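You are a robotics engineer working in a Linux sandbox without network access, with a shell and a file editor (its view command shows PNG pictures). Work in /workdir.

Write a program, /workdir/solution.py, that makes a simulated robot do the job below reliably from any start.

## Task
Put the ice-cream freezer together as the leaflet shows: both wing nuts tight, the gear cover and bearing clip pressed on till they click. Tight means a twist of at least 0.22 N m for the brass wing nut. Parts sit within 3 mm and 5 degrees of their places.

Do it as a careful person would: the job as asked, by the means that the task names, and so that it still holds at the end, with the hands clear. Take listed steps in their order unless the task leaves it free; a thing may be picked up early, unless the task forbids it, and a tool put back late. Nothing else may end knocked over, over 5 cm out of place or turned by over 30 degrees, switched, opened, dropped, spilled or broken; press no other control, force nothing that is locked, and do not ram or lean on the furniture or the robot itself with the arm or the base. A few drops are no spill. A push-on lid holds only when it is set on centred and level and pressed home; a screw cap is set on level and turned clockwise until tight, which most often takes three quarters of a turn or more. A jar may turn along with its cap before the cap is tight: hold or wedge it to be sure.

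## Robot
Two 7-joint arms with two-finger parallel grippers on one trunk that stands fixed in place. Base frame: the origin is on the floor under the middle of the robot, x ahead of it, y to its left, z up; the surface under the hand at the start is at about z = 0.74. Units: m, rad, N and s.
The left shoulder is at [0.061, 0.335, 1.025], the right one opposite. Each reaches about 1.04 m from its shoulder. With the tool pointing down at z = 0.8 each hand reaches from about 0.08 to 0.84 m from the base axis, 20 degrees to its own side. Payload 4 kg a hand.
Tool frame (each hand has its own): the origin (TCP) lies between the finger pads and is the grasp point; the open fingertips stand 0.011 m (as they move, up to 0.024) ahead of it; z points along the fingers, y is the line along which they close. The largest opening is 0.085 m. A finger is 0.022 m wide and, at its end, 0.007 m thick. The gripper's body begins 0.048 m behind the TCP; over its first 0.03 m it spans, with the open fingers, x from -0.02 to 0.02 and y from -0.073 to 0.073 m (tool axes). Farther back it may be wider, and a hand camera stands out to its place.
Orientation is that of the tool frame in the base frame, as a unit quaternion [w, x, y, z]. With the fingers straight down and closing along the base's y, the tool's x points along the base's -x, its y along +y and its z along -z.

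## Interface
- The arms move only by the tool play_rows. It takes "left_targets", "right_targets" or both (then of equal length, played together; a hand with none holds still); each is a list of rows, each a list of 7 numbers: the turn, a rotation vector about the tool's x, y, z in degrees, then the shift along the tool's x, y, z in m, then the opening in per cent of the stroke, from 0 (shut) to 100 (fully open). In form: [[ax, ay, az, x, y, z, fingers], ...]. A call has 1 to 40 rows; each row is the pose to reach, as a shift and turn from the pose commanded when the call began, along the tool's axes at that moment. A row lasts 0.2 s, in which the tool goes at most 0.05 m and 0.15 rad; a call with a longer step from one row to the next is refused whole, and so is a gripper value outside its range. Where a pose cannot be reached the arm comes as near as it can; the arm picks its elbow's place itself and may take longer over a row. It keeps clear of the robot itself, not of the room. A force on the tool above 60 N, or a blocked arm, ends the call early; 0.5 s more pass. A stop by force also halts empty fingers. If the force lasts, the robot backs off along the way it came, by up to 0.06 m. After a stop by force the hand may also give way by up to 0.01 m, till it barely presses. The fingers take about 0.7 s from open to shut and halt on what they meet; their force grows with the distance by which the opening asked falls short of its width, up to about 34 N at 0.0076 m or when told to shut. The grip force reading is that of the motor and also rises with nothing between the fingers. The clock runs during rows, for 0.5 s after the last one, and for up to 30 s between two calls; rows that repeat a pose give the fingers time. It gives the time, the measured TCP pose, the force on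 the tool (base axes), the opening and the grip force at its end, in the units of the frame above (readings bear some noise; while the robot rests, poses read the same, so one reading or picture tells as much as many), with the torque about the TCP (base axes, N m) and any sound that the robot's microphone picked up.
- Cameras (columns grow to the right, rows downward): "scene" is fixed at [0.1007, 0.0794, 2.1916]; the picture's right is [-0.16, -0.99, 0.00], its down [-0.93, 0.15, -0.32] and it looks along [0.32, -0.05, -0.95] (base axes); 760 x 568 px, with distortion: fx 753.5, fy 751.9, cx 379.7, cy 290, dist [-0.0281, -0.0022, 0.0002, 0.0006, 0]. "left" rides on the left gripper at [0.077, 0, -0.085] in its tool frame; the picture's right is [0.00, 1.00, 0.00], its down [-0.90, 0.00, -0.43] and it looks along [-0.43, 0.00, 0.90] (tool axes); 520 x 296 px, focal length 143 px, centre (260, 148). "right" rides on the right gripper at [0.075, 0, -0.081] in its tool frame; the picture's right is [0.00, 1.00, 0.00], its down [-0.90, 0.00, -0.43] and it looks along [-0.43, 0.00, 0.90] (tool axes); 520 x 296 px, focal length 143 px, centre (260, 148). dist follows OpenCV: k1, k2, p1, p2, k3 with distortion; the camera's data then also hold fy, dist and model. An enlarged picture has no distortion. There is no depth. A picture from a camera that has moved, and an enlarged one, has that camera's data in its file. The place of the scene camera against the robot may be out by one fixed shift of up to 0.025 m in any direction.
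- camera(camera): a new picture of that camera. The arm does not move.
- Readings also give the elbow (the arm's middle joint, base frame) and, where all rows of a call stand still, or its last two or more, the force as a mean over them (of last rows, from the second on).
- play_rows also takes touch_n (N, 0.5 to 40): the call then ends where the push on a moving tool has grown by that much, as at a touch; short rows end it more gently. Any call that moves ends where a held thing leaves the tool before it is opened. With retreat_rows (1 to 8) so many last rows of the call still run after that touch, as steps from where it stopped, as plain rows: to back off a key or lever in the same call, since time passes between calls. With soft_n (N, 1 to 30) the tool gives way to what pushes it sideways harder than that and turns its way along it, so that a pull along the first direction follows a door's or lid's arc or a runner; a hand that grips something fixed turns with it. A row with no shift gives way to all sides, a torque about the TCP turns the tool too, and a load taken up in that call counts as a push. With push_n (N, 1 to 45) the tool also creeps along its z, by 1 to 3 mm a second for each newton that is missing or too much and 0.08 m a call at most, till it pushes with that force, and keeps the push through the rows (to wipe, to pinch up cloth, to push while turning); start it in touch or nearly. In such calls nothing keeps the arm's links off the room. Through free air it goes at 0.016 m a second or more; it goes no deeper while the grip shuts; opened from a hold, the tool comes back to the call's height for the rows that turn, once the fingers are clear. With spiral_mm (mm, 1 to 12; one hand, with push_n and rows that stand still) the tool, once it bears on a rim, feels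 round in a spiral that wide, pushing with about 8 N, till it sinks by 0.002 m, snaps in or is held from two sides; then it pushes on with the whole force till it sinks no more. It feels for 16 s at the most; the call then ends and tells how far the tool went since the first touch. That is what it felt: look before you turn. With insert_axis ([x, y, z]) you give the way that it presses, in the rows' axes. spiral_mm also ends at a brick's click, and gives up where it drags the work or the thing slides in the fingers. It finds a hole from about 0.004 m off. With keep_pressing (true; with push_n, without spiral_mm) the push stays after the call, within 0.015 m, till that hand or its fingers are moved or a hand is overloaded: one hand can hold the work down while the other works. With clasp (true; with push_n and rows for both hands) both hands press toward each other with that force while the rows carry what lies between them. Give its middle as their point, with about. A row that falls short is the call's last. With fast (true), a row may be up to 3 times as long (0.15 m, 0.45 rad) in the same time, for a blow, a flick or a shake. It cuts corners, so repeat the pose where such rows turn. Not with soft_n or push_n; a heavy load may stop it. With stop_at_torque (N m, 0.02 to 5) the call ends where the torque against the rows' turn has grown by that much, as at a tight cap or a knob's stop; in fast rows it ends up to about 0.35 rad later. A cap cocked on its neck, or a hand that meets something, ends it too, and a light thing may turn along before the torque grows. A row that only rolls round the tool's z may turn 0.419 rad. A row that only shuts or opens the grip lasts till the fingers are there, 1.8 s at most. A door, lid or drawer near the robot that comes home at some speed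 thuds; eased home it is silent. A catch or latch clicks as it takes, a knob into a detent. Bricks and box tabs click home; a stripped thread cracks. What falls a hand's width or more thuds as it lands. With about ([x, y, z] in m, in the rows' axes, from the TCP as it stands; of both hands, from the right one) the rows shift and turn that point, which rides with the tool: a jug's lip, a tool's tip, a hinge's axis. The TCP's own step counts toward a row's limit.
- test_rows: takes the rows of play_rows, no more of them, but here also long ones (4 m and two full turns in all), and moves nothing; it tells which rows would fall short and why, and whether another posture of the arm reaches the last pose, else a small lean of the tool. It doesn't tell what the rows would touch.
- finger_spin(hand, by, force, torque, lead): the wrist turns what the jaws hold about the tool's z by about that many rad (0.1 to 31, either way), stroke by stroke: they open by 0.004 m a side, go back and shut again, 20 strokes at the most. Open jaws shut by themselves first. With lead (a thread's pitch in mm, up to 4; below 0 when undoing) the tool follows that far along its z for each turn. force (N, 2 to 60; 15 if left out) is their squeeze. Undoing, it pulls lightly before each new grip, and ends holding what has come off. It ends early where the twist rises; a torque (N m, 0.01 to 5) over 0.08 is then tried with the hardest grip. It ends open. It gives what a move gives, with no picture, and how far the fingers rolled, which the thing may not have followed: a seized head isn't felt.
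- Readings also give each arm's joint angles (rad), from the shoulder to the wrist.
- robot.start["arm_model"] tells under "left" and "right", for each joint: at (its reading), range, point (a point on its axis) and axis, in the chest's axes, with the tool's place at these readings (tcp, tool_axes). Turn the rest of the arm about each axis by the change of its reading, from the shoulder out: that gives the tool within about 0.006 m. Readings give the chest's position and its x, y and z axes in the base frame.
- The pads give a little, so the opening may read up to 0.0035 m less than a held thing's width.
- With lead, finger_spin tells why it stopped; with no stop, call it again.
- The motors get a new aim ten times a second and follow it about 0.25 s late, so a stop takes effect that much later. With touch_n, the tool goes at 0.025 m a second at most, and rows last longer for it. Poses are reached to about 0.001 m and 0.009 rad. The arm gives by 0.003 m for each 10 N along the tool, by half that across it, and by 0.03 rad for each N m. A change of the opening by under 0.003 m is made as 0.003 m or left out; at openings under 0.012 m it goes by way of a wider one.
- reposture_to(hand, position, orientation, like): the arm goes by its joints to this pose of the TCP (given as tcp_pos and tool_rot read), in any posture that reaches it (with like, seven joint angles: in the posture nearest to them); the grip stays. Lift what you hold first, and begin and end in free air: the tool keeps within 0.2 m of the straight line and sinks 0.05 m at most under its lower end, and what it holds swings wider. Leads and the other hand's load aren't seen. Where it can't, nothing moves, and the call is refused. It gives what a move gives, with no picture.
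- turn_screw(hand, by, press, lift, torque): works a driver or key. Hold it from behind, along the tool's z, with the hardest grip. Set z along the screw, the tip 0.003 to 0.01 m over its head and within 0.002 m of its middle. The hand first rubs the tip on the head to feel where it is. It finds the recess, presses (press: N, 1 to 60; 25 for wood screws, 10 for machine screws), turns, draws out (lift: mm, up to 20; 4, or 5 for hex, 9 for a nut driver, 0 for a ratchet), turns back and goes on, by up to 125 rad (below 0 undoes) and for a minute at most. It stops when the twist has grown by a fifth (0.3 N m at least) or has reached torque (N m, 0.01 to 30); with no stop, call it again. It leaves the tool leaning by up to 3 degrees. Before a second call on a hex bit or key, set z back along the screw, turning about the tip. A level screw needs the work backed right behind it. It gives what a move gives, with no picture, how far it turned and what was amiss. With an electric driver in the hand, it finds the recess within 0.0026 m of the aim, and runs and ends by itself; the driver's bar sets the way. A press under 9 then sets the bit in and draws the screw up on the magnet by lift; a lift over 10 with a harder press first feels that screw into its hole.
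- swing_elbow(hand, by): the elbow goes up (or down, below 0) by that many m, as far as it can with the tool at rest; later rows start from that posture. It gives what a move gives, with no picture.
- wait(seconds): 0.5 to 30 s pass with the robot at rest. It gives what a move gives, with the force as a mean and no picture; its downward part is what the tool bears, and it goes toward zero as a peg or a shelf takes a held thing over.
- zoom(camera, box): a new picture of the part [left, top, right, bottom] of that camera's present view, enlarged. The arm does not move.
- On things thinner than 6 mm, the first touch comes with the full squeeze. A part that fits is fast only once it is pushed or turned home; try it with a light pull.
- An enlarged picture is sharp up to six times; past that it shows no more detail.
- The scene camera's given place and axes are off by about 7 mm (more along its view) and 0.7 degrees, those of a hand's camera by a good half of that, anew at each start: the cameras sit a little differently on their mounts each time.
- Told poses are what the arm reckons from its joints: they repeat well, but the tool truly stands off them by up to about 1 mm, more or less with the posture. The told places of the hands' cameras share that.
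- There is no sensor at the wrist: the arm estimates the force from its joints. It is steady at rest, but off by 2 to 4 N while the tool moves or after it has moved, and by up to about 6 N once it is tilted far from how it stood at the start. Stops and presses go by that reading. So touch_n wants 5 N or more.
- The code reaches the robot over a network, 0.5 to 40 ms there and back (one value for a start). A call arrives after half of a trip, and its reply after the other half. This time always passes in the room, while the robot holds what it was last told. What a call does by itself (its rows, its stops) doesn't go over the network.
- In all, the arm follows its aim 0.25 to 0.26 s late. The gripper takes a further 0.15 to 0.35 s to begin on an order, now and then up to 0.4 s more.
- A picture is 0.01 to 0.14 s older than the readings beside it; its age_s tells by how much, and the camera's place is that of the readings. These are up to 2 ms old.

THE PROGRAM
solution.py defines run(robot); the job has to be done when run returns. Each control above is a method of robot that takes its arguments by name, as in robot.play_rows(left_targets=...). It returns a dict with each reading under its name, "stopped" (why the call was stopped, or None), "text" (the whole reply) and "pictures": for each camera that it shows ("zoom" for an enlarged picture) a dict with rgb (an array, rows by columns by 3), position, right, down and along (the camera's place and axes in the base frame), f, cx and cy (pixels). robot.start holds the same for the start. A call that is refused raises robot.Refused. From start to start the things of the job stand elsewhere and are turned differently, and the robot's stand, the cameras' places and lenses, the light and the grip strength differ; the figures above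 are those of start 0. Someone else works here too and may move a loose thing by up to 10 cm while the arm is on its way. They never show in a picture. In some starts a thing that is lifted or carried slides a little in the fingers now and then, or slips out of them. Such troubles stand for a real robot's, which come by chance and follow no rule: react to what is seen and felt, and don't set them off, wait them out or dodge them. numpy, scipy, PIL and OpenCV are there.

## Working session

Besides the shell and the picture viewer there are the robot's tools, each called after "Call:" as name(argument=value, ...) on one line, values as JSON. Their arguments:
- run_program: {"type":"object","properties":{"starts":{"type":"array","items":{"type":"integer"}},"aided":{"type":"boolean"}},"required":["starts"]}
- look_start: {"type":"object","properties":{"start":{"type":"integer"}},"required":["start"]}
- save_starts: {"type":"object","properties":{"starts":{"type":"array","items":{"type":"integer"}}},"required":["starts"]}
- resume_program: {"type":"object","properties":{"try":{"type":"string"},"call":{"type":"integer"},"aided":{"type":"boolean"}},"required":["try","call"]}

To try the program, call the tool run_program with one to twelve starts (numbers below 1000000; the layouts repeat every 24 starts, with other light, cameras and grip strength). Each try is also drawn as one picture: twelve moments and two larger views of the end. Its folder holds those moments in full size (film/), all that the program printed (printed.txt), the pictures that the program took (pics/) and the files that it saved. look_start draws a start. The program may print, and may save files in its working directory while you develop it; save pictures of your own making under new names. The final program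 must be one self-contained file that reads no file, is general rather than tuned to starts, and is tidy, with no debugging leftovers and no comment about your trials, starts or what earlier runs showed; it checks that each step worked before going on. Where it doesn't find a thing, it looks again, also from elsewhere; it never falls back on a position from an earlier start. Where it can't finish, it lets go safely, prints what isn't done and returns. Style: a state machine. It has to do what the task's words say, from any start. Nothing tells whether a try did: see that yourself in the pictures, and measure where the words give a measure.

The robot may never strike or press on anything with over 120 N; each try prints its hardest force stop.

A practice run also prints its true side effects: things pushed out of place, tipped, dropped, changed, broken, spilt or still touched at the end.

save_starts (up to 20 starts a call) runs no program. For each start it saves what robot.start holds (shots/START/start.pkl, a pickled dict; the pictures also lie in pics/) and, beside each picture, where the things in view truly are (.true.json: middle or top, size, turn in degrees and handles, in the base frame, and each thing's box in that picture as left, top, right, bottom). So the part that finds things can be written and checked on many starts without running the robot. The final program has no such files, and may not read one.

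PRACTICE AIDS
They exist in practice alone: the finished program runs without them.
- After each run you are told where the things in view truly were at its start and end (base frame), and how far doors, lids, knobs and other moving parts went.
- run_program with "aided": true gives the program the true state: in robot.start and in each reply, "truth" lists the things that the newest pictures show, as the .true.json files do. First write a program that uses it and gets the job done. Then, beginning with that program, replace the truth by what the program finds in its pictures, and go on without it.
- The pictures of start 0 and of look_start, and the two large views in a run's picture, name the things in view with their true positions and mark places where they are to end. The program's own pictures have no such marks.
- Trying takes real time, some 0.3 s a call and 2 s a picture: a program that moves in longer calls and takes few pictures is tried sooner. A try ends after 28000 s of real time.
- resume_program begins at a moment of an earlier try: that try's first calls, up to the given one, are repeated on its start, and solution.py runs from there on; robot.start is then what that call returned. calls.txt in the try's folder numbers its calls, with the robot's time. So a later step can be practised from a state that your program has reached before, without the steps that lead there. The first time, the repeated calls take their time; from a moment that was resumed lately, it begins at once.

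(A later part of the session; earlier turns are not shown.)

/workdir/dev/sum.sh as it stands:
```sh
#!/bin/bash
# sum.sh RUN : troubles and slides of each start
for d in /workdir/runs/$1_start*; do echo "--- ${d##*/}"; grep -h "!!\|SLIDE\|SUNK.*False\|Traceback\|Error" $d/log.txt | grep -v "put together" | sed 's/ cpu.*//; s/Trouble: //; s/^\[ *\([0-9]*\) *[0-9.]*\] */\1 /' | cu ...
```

Call:
run_program(starts=[72,74,76,78,79,80,83,84,85,86,87,89], aided=true)

```text
start 72: the program ran to its end; ended at 1841 s after 1094 calls; force stops 0; side effects: none; picture: runs/017_start72/film.png
truly, at the start (base frame, m): wooden freezer tub middle [0.67, 0.03, 0.827], turned 1.0 degrees; cream cylinder middle [0.762, 0.218, 0.802], turned 106.0 degrees; dasher middle [0.544, 0.213, 0.82], turned -73.0 degrees; white scraper middle [0.656, 0.346, 0.804], turned -103.0 degrees; white scraper middle [0.672, 0.412, 0.804], turned 77.0 degrees; cylinder lid middle [0.492, 0.398, 0.749], turned -170.0 degrees; blue gear frame middle [0.661, -0.281, 0.76], turned -92.0 degrees; black spacer middle [0.513, -0.013, 0.753], turned 69.0 degrees; black spacer middle [0.797, 0.32, 0.753], turned -106.0 degrees; brass crown gear middle [0.445, 0.057, 0.751], turned -50.0 degrees; freezer crank middle [0.5, -0.183, 0.751], turned 131.0 degrees; brass wing nut middle [0.709, -0.488, 0.751], turned -36.0 degrees; brass wing nut middle [0.474, -0.428, 0.751], turned 68.0 degrees; blue gear cover middle [0.66, -0.134, 0.754], turned -77.0 degrees; black bearing clip middle [0.538, -0.358, 0.75], turned 62.0 degrees; drying stand middle [0.664, 0.379, 0.792], turned -103.0 degrees
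truly, at the end (base frame, m): wooden freezer tub middle [0.642, 0.042, 0.827], turned 84.0 degrees; cream cylinder middle [0.643, 0.041, 0.814], turned 145.0 degrees; dasher middle [0.643, 0.04, 0.836], turned -97.0 degrees; cylinder lid middle [0.643, 0.04, 0.88], turned 136.0 degrees; blue gear frame middle [0.606, 0.045, 0.911], turned 84.0 degrees; black spacer middle [0.631, -0.057, 0.878], turned 32.0 degrees; black spacer middle [0.653, 0.14, 0.878], turned -111.0 degrees; brass crown gear middle [0.445, 0.057, 0.751], turned -50.0 degrees; freezer crank middle [0.5, -0.183, 0.751], turned 131.0 degrees; brass wing nut middle [0.653, 0.14, 0.91], turned -62.0 degrees; brass wing nut middle [0.631, -0.057, 0.91], turned 100.0 degrees; blue gear cover middle [0.66, -0.134, 0.754], turned -77.0 degrees; black bearing clip middle [0.538, -0.358, 0.75], turned 62.0 degrees; drying stand middle [0.664, 0.378, 0.792], turned -104.0 degrees
Not done: wing nut, crown gear, crank, gear cover, bearing clip
left 5 t 1841.2

start 74: the program ran to its end; ended at 1697 s after 1068 calls; force stops 0; side effects: none; picture: runs/017_start74/film.png
truly, at the start (base frame, m): wooden freezer tub middle [0.715, 0.104, 0.827], turned 5.0 degrees; cream cylinder middle [0.689, 0.298, 0.802], turned -99.0 degrees; dasher middle [0.511, 0.266, 0.82], turned -60.0 degrees; white scraper middle [0.607, 0.402, 0.804], turned -93.0 degrees; white scraper middle [0.61, 0.47, 0.804], turned 87.0 degrees; cylinder lid middle [0.484, 0.409, 0.749], turned 123.0 degrees; blue gear frame middle [0.641, -0.213, 0.76], turned -109.0 degrees; black spacer middle [0.793, 0.359, 0.753], turned 82.0 degrees; black spacer middle [0.523, 0.139, 0.753], turned -124.0 degrees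; brass crown gear middle [0.455, -0.386, 0.751], turned -1.0 degrees; freezer crank middle [0.464, -0.194, 0.751], turned 161.0 degrees; brass wing nut middle [0.828, -0.354, 0.751], turned -62.0 degrees; brass wing nut middle [0.681, -0.039, 0.751], turned 74.0 degrees; blue gear cover middle [0.439, -0.004, 0.754], turned 8.0 degrees; black bearing clip middle [0.798, -0.264, 0.75], turned -61.0 degrees; drying stand middle [0.608, 0.436, 0.792], turned -93.0 degrees
truly, at the end (base frame, m): wooden freezer tub middle [0.669, 0.119, 0.827], turned 63.0 degrees; cream cylinder middle [0.669, 0.12, 0.814], turned -111.0 degrees; dasher middle [0.668, 0.12, 0.836], turned -114.0 degrees; white scraper middle [0.659, 0.097, 0.82], turned -114.0 degrees; white scraper middle [0.679, 0.143, 0.82], turned 66.0 degrees; cylinder lid middle [0.669, 0.12, 0.88], turned 94.0 degrees; blue gear frame middle [0.636, 0.135, 0.911], turned 63.0 degrees; black spacer middle [0.714, 0.207, 0.878], turned 78.0 degrees; black spacer middle [0.624, 0.031, 0.878], turned -136.0 degrees; brass crown gear middle [0.668, 0.121, 0.91], turned -23.0 degrees; freezer crank middle [0.582, 0.162, 0.892], turned 63.0 degrees; brass wing nut middle [0.624, 0.031, 0.91], turned -82.0 degrees; brass wing nut middle [0.713, 0.208, 0.91], turned 129.0 degrees; blue gear cover middle [0.669, 0.119, 0.941], turned 27.0 degrees; black bearing clip middle [0.582, 0.162, 0.925], turned -117.0 degrees; drying stand middle [0.609, 0.436, 0.792], turned -93.0 degrees
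The freezer is put together.
left 0 t 1697.0

start 76: the program ran to its end; ended at 1301 s after 902 calls; force stops 0; side effects: none; picture: runs/017_start76/film.png
truly, at the start (base frame, m): wooden freezer tub middle [0.596, 0.062, 0.827], turned -91.0 degrees; cream cylinder middle [0.78, 0.024, 0.802], turned 46.0 degrees; dasher middle [0.496, 0.267, 0.82], turned 61.0 degrees; white scraper middle [0.66, 0.4, 0.804], turned -111.0 degrees; white scraper middle [0.684, 0.463, 0.804], turned 69.0 degrees; cylinder lid middle [0.508, 0.467, 0.749], turned 114.0 degrees; blue gear frame middle [0.69, -0.203, 0.76], turned -86.0 degrees; black spacer middle [0.586, 0.239, 0.753], turned -91.0 degrees; black spacer middle [0.792, 0.228, 0.753], turned -180.0 degrees; brass crown gear middle [0.501, -0.355, 0.751], turned 155.0 degrees; freezer crank middle [0.53, -0.166, 0.751], turned 179.0 degrees; brass wing nut middle [0.699, -0.39, 0.751], turned -20.0 degrees; brass wing nut middle [0.504, -0.437, 0.751], turned 117.0 degrees; blue gear cover middle [0.718, -0.119, 0.754], turned -103.0 degrees; black bearing clip middle [0.81, -0.197, 0.75], turned -177.0 degrees; drying stand middle [0.672, 0.432, 0.792], turned -111.0 degrees
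truly, at the end (base frame, m): wooden freezer tub middle [0.595, 0.062, 0.827], turned -93.0 degrees; cream cylinder middle [0.595, 0.063, 0.814], turned 49.0 degrees; dasher middle [0.596, 0.062, 0.836], turned 88.0 degrees; white scraper middle [0.597, 0.087, 0.82], turned 88.0 degrees; white scraper middle [0.596, 0.037, 0.82], turned -92.0 degrees; cylinder lid middle [0.596, 0.062, 0.88], turned 67.0 degrees; blue gear frame middle [0.631, 0.061, 0.911], turned -93.0 degrees; black spacer middle [0.6, 0.161, 0.878], turned -154.0 degrees; black spacer middle [0.59, -0.037, 0.878], turned 153.0 degrees; brass crown gear middle [0.596, 0.062, 0.91], turned -87.0 degrees; freezer crank middle [0.692, 0.058, 0.892], turned -93.0 degrees; brass wing nut middle [0.6, 0.161, 0.91], turned -73.0 degrees; brass wing nut middle [0.59, -0.037, 0.91], turned 92.0 degrees; blue gear cover middle [0.594, 0.063, 0.941], turned -83.0 degrees; black bearing clip middle [0.691, 0.058, 0.925], turned -91.0 degrees; drying stand middle [0.671, 0.432, 0.792], turned -111.0 degrees
The freezer is put together.
left 0 t 1301.3

start 78: the program ran to its end; ended at 1208 s after 821 calls; force stops 0; side effects: none; picture: runs/017_start78/film.png
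truly, at the start (base frame, m): wooden freezer tub middle [0.625, 0.069, 0.827], turned -84.0 degrees; cream cylinder middle [0.454, 0.2, 0.802], turned -179.0 degrees; dasher middle [0.592, 0.319, 0.82], turned -2.0 degrees; white scraper middle [0.745, 0.408, 0.804], turned -114.0 degrees; white scraper middle [0.772, 0.47, 0.804], turned 66.0 degrees; cylinder lid middle [0.557, 0.473, 0.749], turned -148.0 degrees; blue gear frame middle [0.7, -0.196, 0.76], turned -81.0 degrees; black spacer middle [0.458, 0.028, 0.753], turned -23.0 degrees; black spacer middle [0.699, 0.252, 0.753], turned 79.0 degrees; brass crown gear middle [0.477, -0.349, 0.751], turned -8.0 degrees; freezer crank middle [0.524, -0.19, 0.751], turned 161.0 degrees; brass wing nut middle [0.463, -0.033, 0.751], turned -136.0 degrees; brass wing nut middle [0.843, -0.106, 0.751], turned -86.0 degrees; blue gear cover middle [0.806, 0.11, 0.754], turned -162.0 degrees; black bearing clip middle [0.587, -0.381, 0.75], turned -143.0 degrees; drying stand middle [0.759, 0.439, 0.792], turned -114.0 degrees
truly, at the end (base frame, m): wooden freezer tub middle [0.625, 0.07, 0.827], turned -86.0 degrees; cream cylinder middle [0.626, 0.07, 0.814], turned 169.0 degrees; dasher middle [0.627, 0.07, 0.836], turned -87.0 degrees; white scraper middle [0.625, 0.095, 0.82], turned 93.0 degrees; cylinder lid middle [0.626, 0.07, 0.88], turned 171.0 degrees; blue gear frame middle [0.662, 0.073, 0.911], turned -86.0 degrees; black spacer middle [0.631, -0.029, 0.878], turned -65.0 degrees; black spacer middle [0.619, 0.169, 0.878], turned 53.0 degrees; brass crown gear middle [0.627, 0.07, 0.91], turned 95.0 degrees; freezer crank middle [0.722, 0.076, 0.892], turned -86.0 degrees; brass wing nut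 middle [0.619, 0.169, 0.91], turned -147.0 degrees; brass wing nut middle [0.631, -0.029, 0.91], turned -88.0 degrees; blue gear cover middle [0.625, 0.07, 0.941], turned -158.0 degrees; black bearing clip middle [0.721, 0.077, 0.925], turned -87.0 degrees
The freezer is put together.
left 0 t 1207.9

start 79: the program ran to its end; ended at 1229 s after 821 calls; force stops 0; side effects: none; picture: runs/017_start79/film.png
truly, at the start (base frame, m): wooden freezer tub middle [0.676, 0.101, 0.827], turned -7.0 degrees; cream cylinder middle [0.729, 0.305, 0.802], turned -73.0 degrees; dasher middle [0.577, 0.313, 0.82], turned -88.0 degrees; white scraper middle [0.726, 0.409, 0.804], turned -61.0 degrees; white scraper middle [0.693, 0.468, 0.804], turned 119.0 degrees; cylinder lid middle [0.536, 0.516, 0.749], turned 178.0 degrees; blue gear frame middle [0.682, -0.143, 0.76], turned -94.0 degrees; black spacer middle [0.527, 0.408, 0.753], turned 117.0 degrees; black spacer middle [0.511, 0.163, 0.753], turned -62.0 degrees; brass crown gear middle [0.47, 0.03, 0.751], turned 144.0 degrees; freezer crank middle [0.463, -0.113, 0.751], turned 150.0 degrees; brass wing nut middle [0.556, -0.186, 0.751], turned -77.0 degrees; brass wing nut middle [0.466, -0.26, 0.751], turned 116.0 degrees; blue gear cover middle [0.83, -0.156, 0.754], turned -174.0 degrees; black bearing clip middle [0.524, -0.256, 0.75], turned 164.0 degrees
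truly, at the end (base frame, m): wooden freezer tub middle [0.656, 0.1, 0.827], turned 60.0 degrees; cream cylinder middle [0.656, 0.1, 0.814], turned -118.0 degrees; dasher middle [0.657, 0.1, 0.836], turned -119.0 degrees; white scraper middle [0.67, 0.122, 0.82], turned 61.0 degrees; cylinder lid middle [0.657, 0.1, 0.88], turned 133.0 degrees; blue gear frame middle [0.624, 0.117, 0.911], turned 60.0 degrees; black spacer middle [0.607, 0.013, 0.878], turned 72.0 degrees; black spacer middle [0.705, 0.186, 0.878], turned -106.0 degrees; brass crown gear middle [0.657, 0.1, 0.91], turned -118.0 degrees; freezer crank middle [0.572, 0.147, 0.892], turned 60.0 degrees; brass wing nut middle [0.705, 0.186, 0.91], turned -130.0 degrees; brass wing nut middle [0.606, 0.014, 0.91], turned 91.0 degrees; blue gear cover middle [0.656, 0.099, 0.941], turned -158.0 degrees; black bearing clip middle [0.572, 0.147, 0.925], turned -120.0 degrees; drying stand middle [0.71, 0.438, 0.792], turned -61.0 degrees
The freezer is put together.
left 0 t 1229.4

start 80: the program ran to its end; ended at 1446 s after 942 calls; force stops 0; side effects: none; picture: runs/017_start80/film.png
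truly, at the start (base frame, m): wooden freezer tub middle [0.6, -0.07, 0.827], turned -90.0 degrees; cream cylinder middle [0.642, 0.143, 0.802], turned 87.0 degrees; dasher middle [0.839, 0.181, 0.82], turned -168.0 degrees; white scraper middle [0.754, 0.267, 0.804], turned -98.0 degrees; white scraper middle [0.763, 0.334, 0.804], turned 82.0 degrees; cylinder lid middle [0.552, 0.317, 0.749], turned 14.0 degrees; blue gear frame middle [0.675, -0.345, 0.76], turned 167.0 degrees; black spacer middle [0.76, 0.07, 0.753], turned -84.0 degrees; black spacer middle [0.413, 0.087, 0.753], turned 162.0 degrees; brass crown gear middle [0.45, -0.186, 0.751], turned -82.0 degrees; freezer crank middle [0.465, -0.341, 0.751], turned 154.0 degrees; brass wing nut middle [0.478, -0.496, 0.751], turned -3.0 degrees; brass wing nut middle [0.631, -0.551, 0.751], turned -126.0 degrees; blue gear cover middle [0.771, -0.052, 0.754], turned -137.0 degrees; black bearing clip middle [0.759, -0.494, 0.75], turned 172.0 degrees
truly, at the end (base frame, m): wooden freezer tub middle [0.6, -0.07, 0.827], turned -90.0 degrees; cream cylinder middle [0.601, -0.07, 0.814], turned 86.0 degrees; dasher middle [0.601, -0.07, 0.836], turned 88.0 degrees; cylinder lid middle [0.601, -0.07, 0.88], turned -17.0 degrees; blue gear frame middle [0.636, -0.07, 0.911], turned -90.0 degrees; black spacer middle [0.601, 0.029, 0.878], turned -99.0 degrees; black spacer middle [0.599, -0.169, 0.878], turned 133.0 degrees; brass crown gear middle [0.601, -0.07, 0.91], turned 1.0 degrees; freezer crank middle [0.697, -0.07, 0.892], turned -90.0 degrees; brass wing nut middle [0.6, 0.029, 0.91], turned 90.0 degrees; brass wing nut middle [0.599, -0.169, 0.91], turned -105.0 degrees; blue gear cover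 middle [0.599, -0.07, 0.941], turned -152.0 degrees; black bearing clip middle [0.696, -0.07, 0.925], turned -90.0 degrees
The freezer is put together.
left 0 t 1446.2

start 83: the program ran to its end; ended at 1506 s after 959 calls; force stops 0; side effects: ic tub on the floor; ic can on the floor; ic dasher on the floor; picture: runs/017_start83/film.png
truly, at the start (base frame, m): wooden freezer tub middle [0.627, 0.102, 0.827], turned -87.0 degrees; cream cylinder middle [0.772, 0.333, 0.802], turned -15.0 degrees; dasher middle [0.529, 0.345, 0.82], turned -22.0 degrees; white scraper middle [0.643, 0.484, 0.804], turned -117.0 degrees; white scraper middle [0.674, 0.544, 0.804], turned 63.0 degrees; cylinder lid middle [0.529, 0.541, 0.749], turned 19.0 degrees; blue gear frame middle [0.797, -0.244, 0.76], turned -85.0 degrees; black spacer middle [0.425, 0.496, 0.753], turned 151.0 degrees; black spacer middle [0.766, 0.232, 0.753], turned -84.0 degrees; brass crown gear middle [0.623, -0.15, 0.751], turned -111.0 degrees; freezer crank middle [0.465, -0.149, 0.751], turned 163.0 degrees; brass wing nut middle [0.49, 0.026, 0.751], turned -62.0 degrees; brass wing nut middle [0.577, -0.231, 0.751], turned -82.0 degrees; blue gear cover middle [0.791, 0.121, 0.754], turned -88.0 degrees; black bearing clip middle [0.64, -0.31, 0.75], turned -22.0 degrees
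truly, at the end (base frame, m): wooden freezer tub middle [0.234, -0.345, 0.084], turned -107.0 degrees; cream cylinder middle [0.246, -0.348, 0.081], turned -106.0 degrees; dasher middle [0.224, -0.343, 0.082], turned -106.0 degrees; white scraper middle [0.23, -0.37, 0.086], turned -103.0 degrees; cylinder lid middle [0.183, -0.329, 0.084], turned -79.0 degrees; blue gear frame middle [0.155, -0.328, 0.125], turned -107.0 degrees; black spacer middle [0.214, -0.237, 0.105], turned 74.0 degrees; black spacer middle [0.157, -0.425, 0.07], turned -107.0 degrees; brass crown gear middle [0.6, -0.18, 0.751], turned -132.0 degrees; freezer crank middle [0.465, -0.149, 0.751], turned 163.0 degrees; brass wing nut middle [0.183, -0.229, 0.106], turned 70.0 degrees; brass wing nut middle [0.127, -0.416, 0.072], turned -108.0 degrees; blue gear cover middle [0.491, 0.27, 0.754], turned -133.0 degrees; black bearing clip middle [0.64, -0.31, 0.75], turned -22.0 degrees; drying stand middle [0.659, 0.513, 0.792], turned -117.0 degrees
Not done: wing nut, crown gear, crank, gear cover, bearing clip
left 5 t 1506.3

start 84: the program ran to its end; ended at 1991 s after 1222 calls; force stops 0; side effects: none; picture: runs/017_start84/film.png
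truly, at the start (base frame, m): wooden freezer tub middle [0.652, 0.086, 0.827], turned 16.0 degrees; cream cylinder middle [0.74, 0.297, 0.802], turned 29.0 degrees; dasher middle [0.524, 0.276, 0.82], turned -85.0 degrees; white scraper middle [0.743, 0.416, 0.804], turned -88.0 degrees; white scraper middle [0.74, 0.484, 0.804], turned 92.0 degrees; cylinder lid middle [0.603, 0.435, 0.749], turned -99.0 degrees; blue gear frame middle [0.685, -0.178, 0.76], turned -91.0 degrees; black spacer middle [0.406, 0.212, 0.753], turned -2.0 degrees; black spacer middle [0.486, 0.479, 0.753], turned -19.0 degrees; brass crown gear middle [0.704, -0.393, 0.751], turned 77.0 degrees; freezer crank middle [0.545, -0.221, 0.751], turned 153.0 degrees; brass wing nut middle [0.627, -0.424, 0.751], turned -42.0 degrees; brass wing nut middle [0.851, -0.246, 0.751], turned 26.0 degrees; blue gear cover middle [0.821, -0.151, 0.754], turned 110.0 degrees; black bearing clip middle [0.54, -0.386, 0.75], turned 134.0 degrees
truly, at the end (base frame, m): wooden freezer tub middle [0.621, 0.103, 0.827], turned 39.0 degrees; cream cylinder middle [0.621, 0.102, 0.814], turned 5.0 degrees; dasher middle [0.621, 0.102, 0.836], turned -137.0 degrees; white scraper middle [0.639, 0.119, 0.82], turned 43.0 degrees; cylinder lid middle [0.621, 0.102, 0.88], turned -166.0 degrees; blue gear frame middle [0.586, 0.124, 0.902], turned 58.0 degrees; black spacer middle [0.545, 0.04, 0.878], turned -46.0 degrees; black spacer middle [0.698, 0.165, 0.878], turned -69.0 degrees; brass crown gear middle [0.704, -0.393, 0.751], turned 77.0 degrees; freezer crank middle [0.545, -0.221, 0.751], turned 153.0 degrees; brass wing nut middle [0.544, 0.04, 0.909], turned 153.0 degrees; brass wing nut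 middle [0.698, 0.165, 0.91], turned 39.0 degrees; blue gear cover middle [0.821, -0.151, 0.754], turned 110.0 degrees; black bearing clip middle [0.54, -0.386, 0.75], turned 134.0 degrees
Not done: wing nut, crown gear, crank, gear cover, bearing clip
left 5 t 1991.4

start 85: the program ran to its end; ended at 1518 s after 1032 calls; force stops 0; side effects: none; picture: runs/017_start85/film.png
truly, at the start (base frame, m): wooden freezer tub middle [0.65, 0.08, 0.827], turned -90.0 degrees; cream cylinder middle [0.834, 0.169, 0.802], turned 97.0 degrees; dasher middle [0.789, 0.297, 0.82], turned 115.0 degrees; white scraper middle [0.694, 0.396, 0.804], turned -111.0 degrees; white scraper middle [0.718, 0.46, 0.804], turned 69.0 degrees; cylinder lid middle [0.549, 0.486, 0.749], turned 101.0 degrees; blue gear frame middle [0.776, -0.211, 0.76], turned -86.0 degrees; black spacer middle [0.512, 0.134, 0.753], turned -48.0 degrees; black spacer middle [0.655, 0.333, 0.753], turned -141.0 degrees; brass crown gear middle [0.624, -0.152, 0.751], turned -130.0 degrees; freezer crank middle [0.514, -0.166, 0.751], turned 162.0 degrees; brass wing nut middle [0.661, -0.305, 0.751], turned -51.0 degrees; brass wing nut middle [0.635, -0.371, 0.751], turned -180.0 degrees; blue gear cover middle [0.821, 0.041, 0.754], turned -136.0 degrees; black bearing clip middle [0.598, -0.305, 0.75], turned 11.0 degrees
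truly, at the end (base frame, m): wooden freezer tub middle [0.648, 0.08, 0.827], turned -92.0 degrees; cream cylinder middle [0.648, 0.08, 0.814], turned 58.0 degrees; dasher middle [0.649, 0.08, 0.836], turned 88.0 degrees; white scraper middle [0.648, 0.055, 0.82], turned -92.0 degrees; cylinder lid middle [0.648, 0.08, 0.88], turned 58.0 degrees; blue gear frame middle [0.684, 0.079, 0.911], turned -92.0 degrees; black spacer middle [0.644, -0.018, 0.878], turned -50.0 degrees; black spacer middle [0.651, 0.18, 0.878], turned 129.0 degrees; brass crown gear middle [0.649, 0.08, 0.91], turned -92.0 degrees; freezer crank middle [0.745, 0.076, 0.892], turned -92.0 degrees; brass wing nut middle [0.644, -0.019, 0.91], turned -93.0 degrees; brass wing nut middle [0.652, 0.179, 0.91], turned -80.0 degrees; blue gear cover middle [0.647, 0.081, 0.941], turned -168.0 degrees; black bearing clip middle [0.744, 0.077, 0.925], turned 87.0 degrees; drying stand middle [0.705, 0.428, 0.792], turned -110.0 degrees
The freezer is put together.
left 0 t 1518.2

start 86: the program ran to its end; ended at 1398 s after 990 calls; force stops 0; side effects: none; picture: runs/017_start86/film.png
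truly, at the start (base frame, m): wooden freezer tub middle [0.634, -0.044, 0.827], turned -79.0 degrees; cream cylinder middle [0.663, 0.185, 0.802], turned 93.0 degrees; dasher middle [0.459, -0.026, 0.82], turned -75.0 degrees; white scraper middle [0.774, 0.304, 0.804], turned -78.0 degrees; white scraper middle [0.76, 0.37, 0.804], turned 102.0 degrees; cylinder lid middle [0.522, 0.219, 0.749], turned 178.0 degrees; blue gear frame middle [0.896, -0.403, 0.76], turned -73.0 degrees; black spacer middle [0.465, 0.322, 0.753], turned -52.0 degrees; black spacer middle [0.41, 0.179, 0.753], turned 60.0 degrees; brass crown gear middle [0.456, -0.142, 0.751], turned -71.0 degrees; freezer crank middle [0.515, -0.277, 0.751], turned 159.0 degrees; brass wing nut middle [0.644, -0.381, 0.751], turned 116.0 degrees; brass wing nut middle [0.568, -0.403, 0.751], turned 49.0 degrees; blue gear cover middle [0.664, -0.28, 0.754], turned -179.0 degrees; black bearing clip middle [0.826, 0.027, 0.75], turned 146.0 degrees; drying stand middle [0.767, 0.337, 0.792], turned -78.0 degrees
truly, at the end (base frame, m): wooden freezer tub middle [0.634, -0.044, 0.827], turned -79.0 degrees; cream cylinder middle [0.635, -0.043, 0.814], turned 103.0 degrees; dasher middle [0.635, -0.044, 0.836], turned -77.0 degrees; white scraper middle [0.641, -0.068, 0.82], turned -77.0 degrees; cylinder lid middle [0.635, -0.043, 0.88], turned 160.0 degrees; blue gear frame middle [0.67, -0.037, 0.911], turned -79.0 degrees; black spacer middle [0.615, 0.054, 0.878], turned -80.0 degrees; black spacer middle [0.653, -0.141, 0.878], turned 11.0 degrees; brass crown gear middle [0.635, -0.044, 0.91], turned -76.0 degrees; freezer crank middle [0.729, -0.026, 0.892], turned -79.0 degrees; brass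 wing nut middle [0.616, 0.054, 0.91], turned 103.0 degrees; brass wing nut middle [0.653, -0.141, 0.91], turned 77.0 degrees; blue gear cover middle [0.634, -0.044, 0.941], turned -150.0 degrees; black bearing clip middle [0.729, -0.025, 0.925], turned 101.0 degrees
The freezer is put together.
left 0 t 1398.2

start 87: the program ran to its end; ended at 1247 s after 830 calls; force stops 0; side effects: none; picture: runs/017_start87/film.png
truly, at the start (base frame, m): wooden freezer tub middle [0.722, 0.06, 0.827], turned 4.0 degrees; cream cylinder middle [0.717, 0.263, 0.802], turned 56.0 degrees; dasher middle [0.523, 0.221, 0.82], turned -42.0 degrees; white scraper middle [0.763, 0.377, 0.804], turned -75.0 degrees; white scraper middle [0.746, 0.442, 0.804], turned 105.0 degrees; cylinder lid middle [0.548, 0.414, 0.749], turned 81.0 degrees; blue gear frame middle [0.661, -0.178, 0.76], turned -85.0 degrees; black spacer middle [0.433, 0.335, 0.753], turned 111.0 degrees; black spacer middle [0.402, 0.189, 0.753], turned -17.0 degrees; brass crown gear middle [0.812, -0.149, 0.751], turned -25.0 degrees; freezer crank middle [0.502, -0.172, 0.751], turned 166.0 degrees; brass wing nut middle [0.498, -0.298, 0.751], turned 95.0 degrees; brass wing nut middle [0.727, -0.41, 0.751], turned -128.0 degrees; blue gear cover middle [0.486, 0.096, 0.754], turned -49.0 degrees; black bearing clip middle [0.59, -0.428, 0.75], turned -67.0 degrees; drying stand middle [0.755, 0.409, 0.792], turned -75.0 degrees
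truly, at the end (base frame, m): wooden freezer tub middle [0.663, 0.057, 0.827], turned 76.0 degrees; cream cylinder middle [0.664, 0.058, 0.814], turned 42.0 degrees; dasher middle [0.664, 0.058, 0.836], turned -104.0 degrees; white scraper middle [0.671, 0.082, 0.82], turned 76.0 degrees; cylinder lid middle [0.664, 0.057, 0.88], turned 37.0 degrees; blue gear frame middle [0.628, 0.065, 0.911], turned 76.0 degrees; black spacer middle [0.687, 0.153, 0.878], turned -173.0 degrees; black spacer middle [0.639, -0.039, 0.878], turned -46.0 degrees; brass crown gear middle [0.665, 0.057, 0.91], turned -14.0 degrees; freezer crank middle [0.568, 0.081, 0.892], turned 76.0 degrees; brass wing nut middle [0.687, 0.153, 0.91], turned 126.0 degrees; brass wing nut middle [0.639, -0.039, 0.91], turned -95.0 degrees; blue gear cover middle [0.663, 0.056, 0.941], turned -77.0 degrees; black bearing clip middle [0.569, 0.08, 0.925], turned -104.0 degrees
The freezer is put together.
left 0 t 1247.0

start 89: the program ran to its end; ended at 1869 s after 1294 calls; force stops 0; side effects: none; picture: runs/017_start89/film.png
truly, at the start (base frame, m): wooden freezer tub middle [0.638, 0.072, 0.827], turned -87.0 degrees; cream cylinder middle [0.839, 0.091, 0.802], turned -83.0 degrees; dasher middle [0.852, 0.31, 0.82], turned -93.0 degrees; white scraper middle [0.702, 0.449, 0.804], turned -108.0 degrees; white scraper middle [0.724, 0.514, 0.804], turned 72.0 degrees; cylinder lid middle [0.591, 0.372, 0.749], turned 171.0 degrees; blue gear frame middle [0.724, -0.199, 0.76], turned -91.0 degrees; black spacer middle [0.507, 0.155, 0.753], turned -80.0 degrees; black spacer middle [0.562, 0.46, 0.753], turned 113.0 degrees; brass crown gear middle [0.489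, 0.029, 0.751], turned 110.0 degrees; freezer crank middle [0.586, -0.239, 0.751], turned 162.0 degrees; brass wing nut middle [0.507, -0.076, 0.751], turned -10.0 degrees; brass wing nut middle [0.57, -0.378, 0.751], turned 122.0 degrees; blue gear cover middle [0.71, -0.42, 0.754], turned 157.0 degrees; black bearing clip middle [0.882, -0.032, 0.75], turned -151.0 degrees
truly, at the end (base frame, m): wooden freezer tub middle [0.638, 0.072, 0.827], turned -88.0 degrees; cream cylinder middle [0.639, 0.072, 0.814], turned -105.0 degrees; dasher middle [0.638, 0.072, 0.836], turned -89.0 degrees; white scraper middle [0.639, 0.047, 0.82], turned -89.0 degrees; cylinder lid middle [0.639, 0.072, 0.88], turned 143.0 degrees; blue gear frame middle [0.674, 0.073, 0.911], turned -88.0 degrees; black spacer middle [0.64, -0.027, 0.878], turned -59.0 degrees; black spacer middle [0.635, 0.171, 0.878], turned 83.0 degrees; brass crown gear middle [0.638, 0.072, 0.91], turned 176.0 degrees; freezer crank middle [0.735, 0.075, 0.892], turned -88.0 degrees; brass wing nut middle [0.635, 0.171, 0.91], turned 52.0 degrees; brass wing nut middle [0.641, -0.027, 0.91], turned 90.0 degrees; blue gear cover middle [0.637, 0.072, 0.941], turned -171.0 degrees; black bearing clip middle [0.734, 0.075, 0.925], turned -88.0 degrees; drying stand middle [0.713, 0.481, 0.792], turned -107.0 degrees
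The freezer is put together.
left 0 t 1868.7
```

```bash
cd /workdir; dev/sum.sh 017
```

```text
--- 017_start72
611 !! the wing nut is not on its stud
673 !! the wing nut was not found
1094 !! Not done: wing nut, crown gear, crank, gear cover, bearing clip
1094 !! left 5 t 1841.2
--- 017_start74
141 SUNK scraper False 75.1 off (0.5 -0.8)
148 SLIDE scraper (0.2 -0.2 -0.6 -0.7 1.1 -0.8) true (-0 -1 -0) tilt 1
315 !! the right arm was stopped: stopped in row 7 (right hand): the arm was blocked; the commanded pose is now the measured one
318 SLIDE gear frame (-6.1 -1.6 0.1 -10.2 -6.8 1.1) true (-2 -1 -32) tilt 12
368 !! the right arm was stopped: stopped in row 7 (right hand): the arm was blocked; the commanded pose is now the measured one
872 SUNK crown gear False 14.3 off (0.3 -0.2)
879 SLIDE crown gear (0.3 0.0 3.1 -2.2 1.2 -0.0) true (1 -0 1) tilt 0
910 !! the crank has slipped out of the fingers
958 SLIDE crank (-3.2 1.6 -6.9 0.1 -8.5 0.2) true (-41 69 -198) tilt 90
1068 !! left 0 t 1697.0
--- 017_start76
331 SUNK gear frame False 4.1 off (0.3 -0.8)
340 SLIDE gear frame (0.5 0.7 0.5 1.1 1.6 0.0) true (0 -0 -4) tilt 2
671 !! the crown gear has slipped out of the fingers
902 !! left 0 t 1301.3
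--- 017_start78
324 SUNK gear frame False 20.5 off (-0.6 -1.0)
821 !! left 0 t 1207.9
--- 017_start79
660 !! the crank is not where it was
709 SLIDE crank (-1.7 1.4 -1.5 -0.1 -1.9 0.6) true (-48 60 -198) tilt 90
821 !! left 0 t 1229.4
--- 017_start80
50 !! the cream cylinder is not where it was
216 !! the scraper is not in its place
247 !! there is no way to take the scraper
298 SUNK scraper False 74.0 off (-0.2 -0.2)
305 SLIDE scraper (0.0 0.1 0.3 -0.5 0.5 -0.7) true (-0 -1 1) tilt 1
942 !! left 0 t 1446.2
--- 017_start83
180 !! the lid is not where it was
521 !! the wing nut is not in its place
574 !! the wing nut is not on its stud
773 !! the tub is not where it was
775 !! the right arm could not reach its goal
777 !! the wing nut has slipped out of the fingers
808 !! the tub was not found again
959 !! Not done: wing nut, crown gear, crank, gear cover, bearing clip
959 !! left 5 t 1506.3
--- 017_start84
170 SLIDE scraper (0.4 0.3 -0.6 -0.3 0.2 -2.2) true (1 2 -1) tilt 1
307 !! the right arm could not reach its goal
311 SLIDE gear frame (-1.2 -0.7 -0.2 -2.9 -1.7 0.5) true (0 -1 -9) tilt 3
357 !! the gear frame has slipped out of the fingers
577 !! the wing nut has slipped out of the fingers
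799 !! the wing nut is not on its stud
861 !! the wing nut was not found
1222 !! Not done: wing nut, crown gear, crank, gear cover, bearing clip
1222 !! left 5 t 1991.4
--- 017_start85
161 SLIDE scraper (-0.1 -1.4 -1.9 0.5 3.4 0.5) true (0 -0 -3) tilt 3
216 !! the spacer is not where it was
344 SUNK gear frame False 18.9 off (1.9 0.4)
353 SLIDE gear frame (-3.6 -1.2 -0.4 -7.6 -2.8 0.1) true (-0 0 -19) tilt 9
363 SUNK gear frame False 11.3 off (3.6 -2.5)
372 SLIDE gear frame (-3.7 -2.2 -2.6 -10.2 -4.8 -2.2) true (1 -1 -30) tilt 11
758 SLIDE crank (-0.6 0.3 0.1 2.6 3.9 0.4) true (70 -25 -198) tilt 85
870 !! the bearing clip does not click home
1032 !! left 0 t 1518.2
--- 017_start86
325 SLIDE bearing clip (0.1 -0.1 -3.0 0.0 0.2 -0.1) true (-0 1 -3) tilt 2
716 SLIDE crank (0.1 0.2 -7.7 0.3 2.6 -0.4) true (75 -22 -198) tilt 83
823 !! the bearing clip does not click home
990 !! left 0 t 1398.2
--- 017_start87
319 SUNK gear frame False 4.3 off (0.8 0.3)
686 SLIDE crank (-0.2 0.4 1.0 0.1 -1.8 0.5) true (-64 38 -199) tilt 90
703 !! the gear cover is not where it was
830 !! left 0 t 1247.0
--- 017_start89
63 SLIDE cream cylinder (-1.3 -0.8 1.0 -0.4 0.7 0.1) true (1 1 -1) tilt 1
68 SUNK cream cylinder False 6.4 off (0.8 -0.2)
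105 SLIDE dasher (0.2 -0.4 2.0 0.0 0.2 4.9) true (0 2 -3) tilt 1
114 SUNK dasher False 3.0 off (-0.2 -0.3)
121 SLIDE dasher (-0.8 0.5 -0.3 0.3 -0.3 0.7) true (0 1 -4) tilt 0
287 !! the spacer has slipped out of the fingers
400 SUNK gear frame False 4.0 off (-0.1 -0.8)
409 SLIDE gear frame (0.5 0.7 0.3 1.2 1.7 0.2) true (0 -0 -3) tilt 2
424 SUNK gear frame False 4.0 off (-0.0 -1.0)
446 SUNK gear frame False 3.7 off (1.0 0.4)
446 !! the gear frame does not go in
449 SLIDE gear frame (-1.4 -1.1 0.4 -2.7 -2.7 -0.3) true (0 -1 -9) tilt 4
515 SUNK gear frame False 4.2 off (0.6 -0.7)
524 SLIDE gear frame (-0.6 0.5 0.6 -0.7 1.0 0.5) true (-0 0 -3) tilt 1
707 SLIDE wing nut (-0.8 0.3 -8.0 -0.2 0.1 1.0) true (2 2 -7) tilt 1
894 !! the crank has slipped out of the fingers
1052 !! the bearing clip does not click home
1294 !! left 0 t 1868.7
```

```bash
cd /workdir && python dev/lg.py 017_start83 514 524 "FIT|!!|==" 170;  python dev/lg.py 017_start83 550 580 "FIT.*nut|!!|==|PLAN" 170; python dev/lg.py 017_start83 600 625 "FIT.*nut|!!|==|PLAN" 170; python dev/lg.py 017_start83 762 779 . 190
```

```text
514 FIT#151 wing nut [139] share 0.79 d(-0.3 2.9 -0.8 0 0 165.0) (625.8 1.5 898.2 -98.8) TRUE (627 3 899) yaw -99 tilt 0
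514 == check wing nut
521 FIT#152 tub [142] share 0.71 d(0 0.1 0 0 0 -0.5) (626.4 101.7 740.0 -87.0) TRUE (626 102 740) yaw -90 tilt 0
521 FIT#153 wing nut [140, 141] share 0.56 d(-2.1 -1.8 0 0 0 -0.2) (630.0 5.1 909.3 -99.5) TRUE (627 3 899) yaw -99 tilt 0
521 FIT#154 wing nut [140, 141] share 0.65 d(-0.3 -3.9 0 0 0 -1.4) (627.7 3.7 903.8 -100.7) TRUE (627 3 899) yaw -99 tilt 0
521 FIT#155 wing nut [140, 141] share 0.82 d(1.0 -5.1 0 0 0 0.5) (626.2 2.5 899.3 -98.8) TRUE (627 3 899) yaw -99 tilt 0
521 !! Trouble: the wing nut is not in its place
521 == recover wing nut
524 == survey wing nut
553 FIT#162 wing nut [147, 154] share 0.64 d(-0.6 5.6 0 0 0 1.1) (626.3 2.6 899.3 -100.4) TRUE (627 3 899) yaw -99 tilt 0
553 FIT#163 wing nut [147, 148, 154] share 0.62 d(0 0 0 0) (489.0 27.6 740.0 116.9) TRUE (490 26 740) yaw -62 tilt 0
553 == choose wing nut
553 == run_down wing nut
555 FIT#164 wing nut [157] share 0.84 d(-0.2 -0.1 -0.2 0 0 1.6) (626.1 2.8 899.1 -98.9) TRUE (627 3 899) yaw -99 tilt 0
561 FIT#165 wing nut [158] share 0.84 d(-0.4 0.1 0.3 0 0 20.4) (625.9 2.5 899.0 81.0) TRUE (627 3 899) yaw -99 tilt 0
561 == tighten wing nut
574 FIT#166 wing nut [159] share 0.48 d(0.5 2.4 -1.3 0 0 6.6) (623.6 3.3 897.7 87.6) TRUE (620 6 899) yaw -108 tilt 0
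574 !! Trouble: the wing nut is not on its stud
574 == recover wing nut
577 == survey wing nut
606 FIT#173 wing nut [164, 171] share 0.68 d(-0.2 6.8 0 0 0 -7.3) (620.2 5.6 899.0 71.6) TRUE (620 6 899) yaw -108 tilt 0
606 FIT#174 wing nut [165, 172, 164] share 0.65 d(0 0 0 0) (489.6 25.9 740.0 116.6) TRUE (490 26 740) yaw -62 tilt 0
606 == choose wing nut
606 PLAN left  wing nut cost 0.9 (489.6 25.9 767.0 -153.4) -> (633.6 203.1 934.0 -16.9) cpu 0.3
606 == approach wing nut
610 FIT#175 wing nut [174] share 0.78 d(0.1 -0.3 0 0 0 1.0) (489.8 26.1 740.0 117.6) TRUE (490 26 740) yaw -62 tilt 0
612 FIT#176 wing nut [175] share 0.79 d(-0.1 -0.2 0 0) (490.0 26.1 740.0 117.6) TRUE (490 26 740) yaw -62 tilt 0
612 == grasp wing nut
616 FIT#177 wing nut [176] share 0.74 d(-1.1 0.3 0 0 0 0.5) (490.2 25.0 740.0 118.1) TRUE (490 25 740) yaw -62 tilt 1
616 == lift wing nut
617 == aim wing nut
621 == insert wing nut
623 FIT#181 wing nut [179] share 0.78 d(0 0 0 -0.1) (639.8 202.4 933.5 -109.0 0 -0.1) TRUE (641 202 933) yaw 70 tilt 1
623 FIT#182 wing nut [179] share 0.79 d(-0.2 -0.6 -0.8 -0.5 0.5 -0.2) (639.3 202.8 932.7 -109.2 0.5 -0.6) TRUE (641 202 933) yaw 70 tilt 1
762 l reposture_to {position: [0.4, 0.45, 1.08], orientation: [0, 1.0, 0, 0], like: [-0.33, 0.15, 0, 1.55, 0, 1.4, 0.33]} (400.0 450.2 1080.1 0.1 -0.1 0)  F(1 -1 0) Tz0.11 w60.4 J80,20,1443  
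762 PLAN right  wing nut cost 2.1 (612.8 7.3 924.9 47.3) -> (619.5 6.3 932.8 33.8) cpu 0
762 == approach wing nut
763 r 21r  (612.7 7.7 960.5 47.3 0.2 -0.2) e(-0.1 0.4 0.1) F(0 1 -1) Tz0.33 w32.0 J88,15,1280  
764 FIT#207 wing nut [203] share 0.84 d(1.4 -7.5 0 0 0 5.5) (620.2 5.7 899.0 72.8) TRUE (620 6 899) yaw -107 tilt 0
765 r 3r  (620.6 5.7 955.0 52.8 -0.4 -0.1) e(0.4 0 0.6) F(-0 1 -0) Tz0.06 w32.0 J87,21,1276  
766 FIT#208 wing nut [204] share 0.84 d(0.1 0 0 0) (620.3 5.8 899.0 72.9) TRUE (620 6 899) yaw -107 tilt 0
766 == grasp wing nut
767 r 5r t (619.5 5.5 932.1 52.8 0.2 -0.1) e(-0.8 -0.3 -0.8) F(0 2 -1) Tz0.20 w32.0 J85,20,1272  
768 r 3r t (619.8 5.9 924.9 52.8 0.2 -0.1) e(-0.5 0.1 0) F(0 0 -0) Tz0.07 w32.0 J84,20,1270  
769 r 2r  (620.3 5.8 925.4 52.9 0.1 0.3) e(0.5 -0.1 0.5) F(-1) Tz0.17 w20.0 J84,21,1269  
770 FIT#209 wing nut [205] share 0.76 d(-0.2 0.2 0 0 0 0.4) (620.0 5.6 899.0 73.3) TRUE (620 6 899) yaw -107 tilt 0
770 == lift wing nut
771 r 6r  (620.8 6.6 950.0 52.8 0.3 0) e(0.5 0.8 -0.4) F(0 2 -11) Tz0.06 w20.0 J88,21,1271  
771 == aim wing nut
772 r 7r  (567.0 60.9 992.7 33.5 0.2 0.3) e(-0.2 -1.9 0.3) F(0 -1 -7) Tz-0.08 w18.8 J92,-4,1291  
773 FIT#210 tub [206] share 0.24 d(-9.2 -1.0 0 0 0 -19.8) (630.1 114.0 740.0 -116.0) TRUE (603 102 722) yaw -130 tilt 27
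773 FIT#211 tub [206] share 0.24 d(-9.2 -1.0 0 0 0 -19.8) (630.1 114.0 740.0 -116.0) TRUE (603 102 722) yaw -130 tilt 27
773 !! Trouble: the tub is not where it was
773 == recover wing nut
774 l 2r  (400.1 450.1 1080.1 0.1 -0.1 0) e(0.1 -0.1 0) F(1 -1 -0) Tz0.08 w60.4 J80,20,1443  
774 == put_back wing nut
775 r 7r  (621.8 2.3 982.8 52.8 -1.0 0.2) e(1.2 -3.7 22.4) F(-6 -11 23) Tz0.20 w19.2 J92,21,1279  
775 !! Trouble: the right arm could not reach its goal
775 == recover wing nut
776 r 4r  (621.7 7.9 1002.7 52.7 0.1 0.4) e(-0.1 5.6 -24.9) F(1 1 -14) Tz0.04 w18.4 J99,21,1264  
777 r reposture_to {position: [0.4, -0.45, 1.08], orientation: [0, 1.0, 0, 0], like: [-0.33, 0.15, 0, 1.55, 0, 1.4, 0.33]} (400.3 -450.2 1079.5 0.1 0.1 -0.3)  F(0 1 -20) Tz0.12 w4.4 J80,20,1443 
777 !! Trouble: the wing nut has slipped out of the fingers
777 == recover wing nut
778 r 2r  (399.7 -450.2 1080.2 0.1 -0.3 0) e(-222.0 -458.1 77.5) F(0 -0 -1) Tz0.14 w32.0 J80,21,1443  {heard: thud, thud}
779 r reposture_to {position: [0.4, -0.45, 1.08], orientation: [0, 1.0, 0, 0], like: [-0.33, 0.15, 0, 1.55, 0, 1.4, 0.33]} (399.7 -450.1 1079.9 0.1 -0.2 0)  F(0 0 -0) Tz0.11 w32.0 J80,21,1443  
779 == survey wing nut
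```

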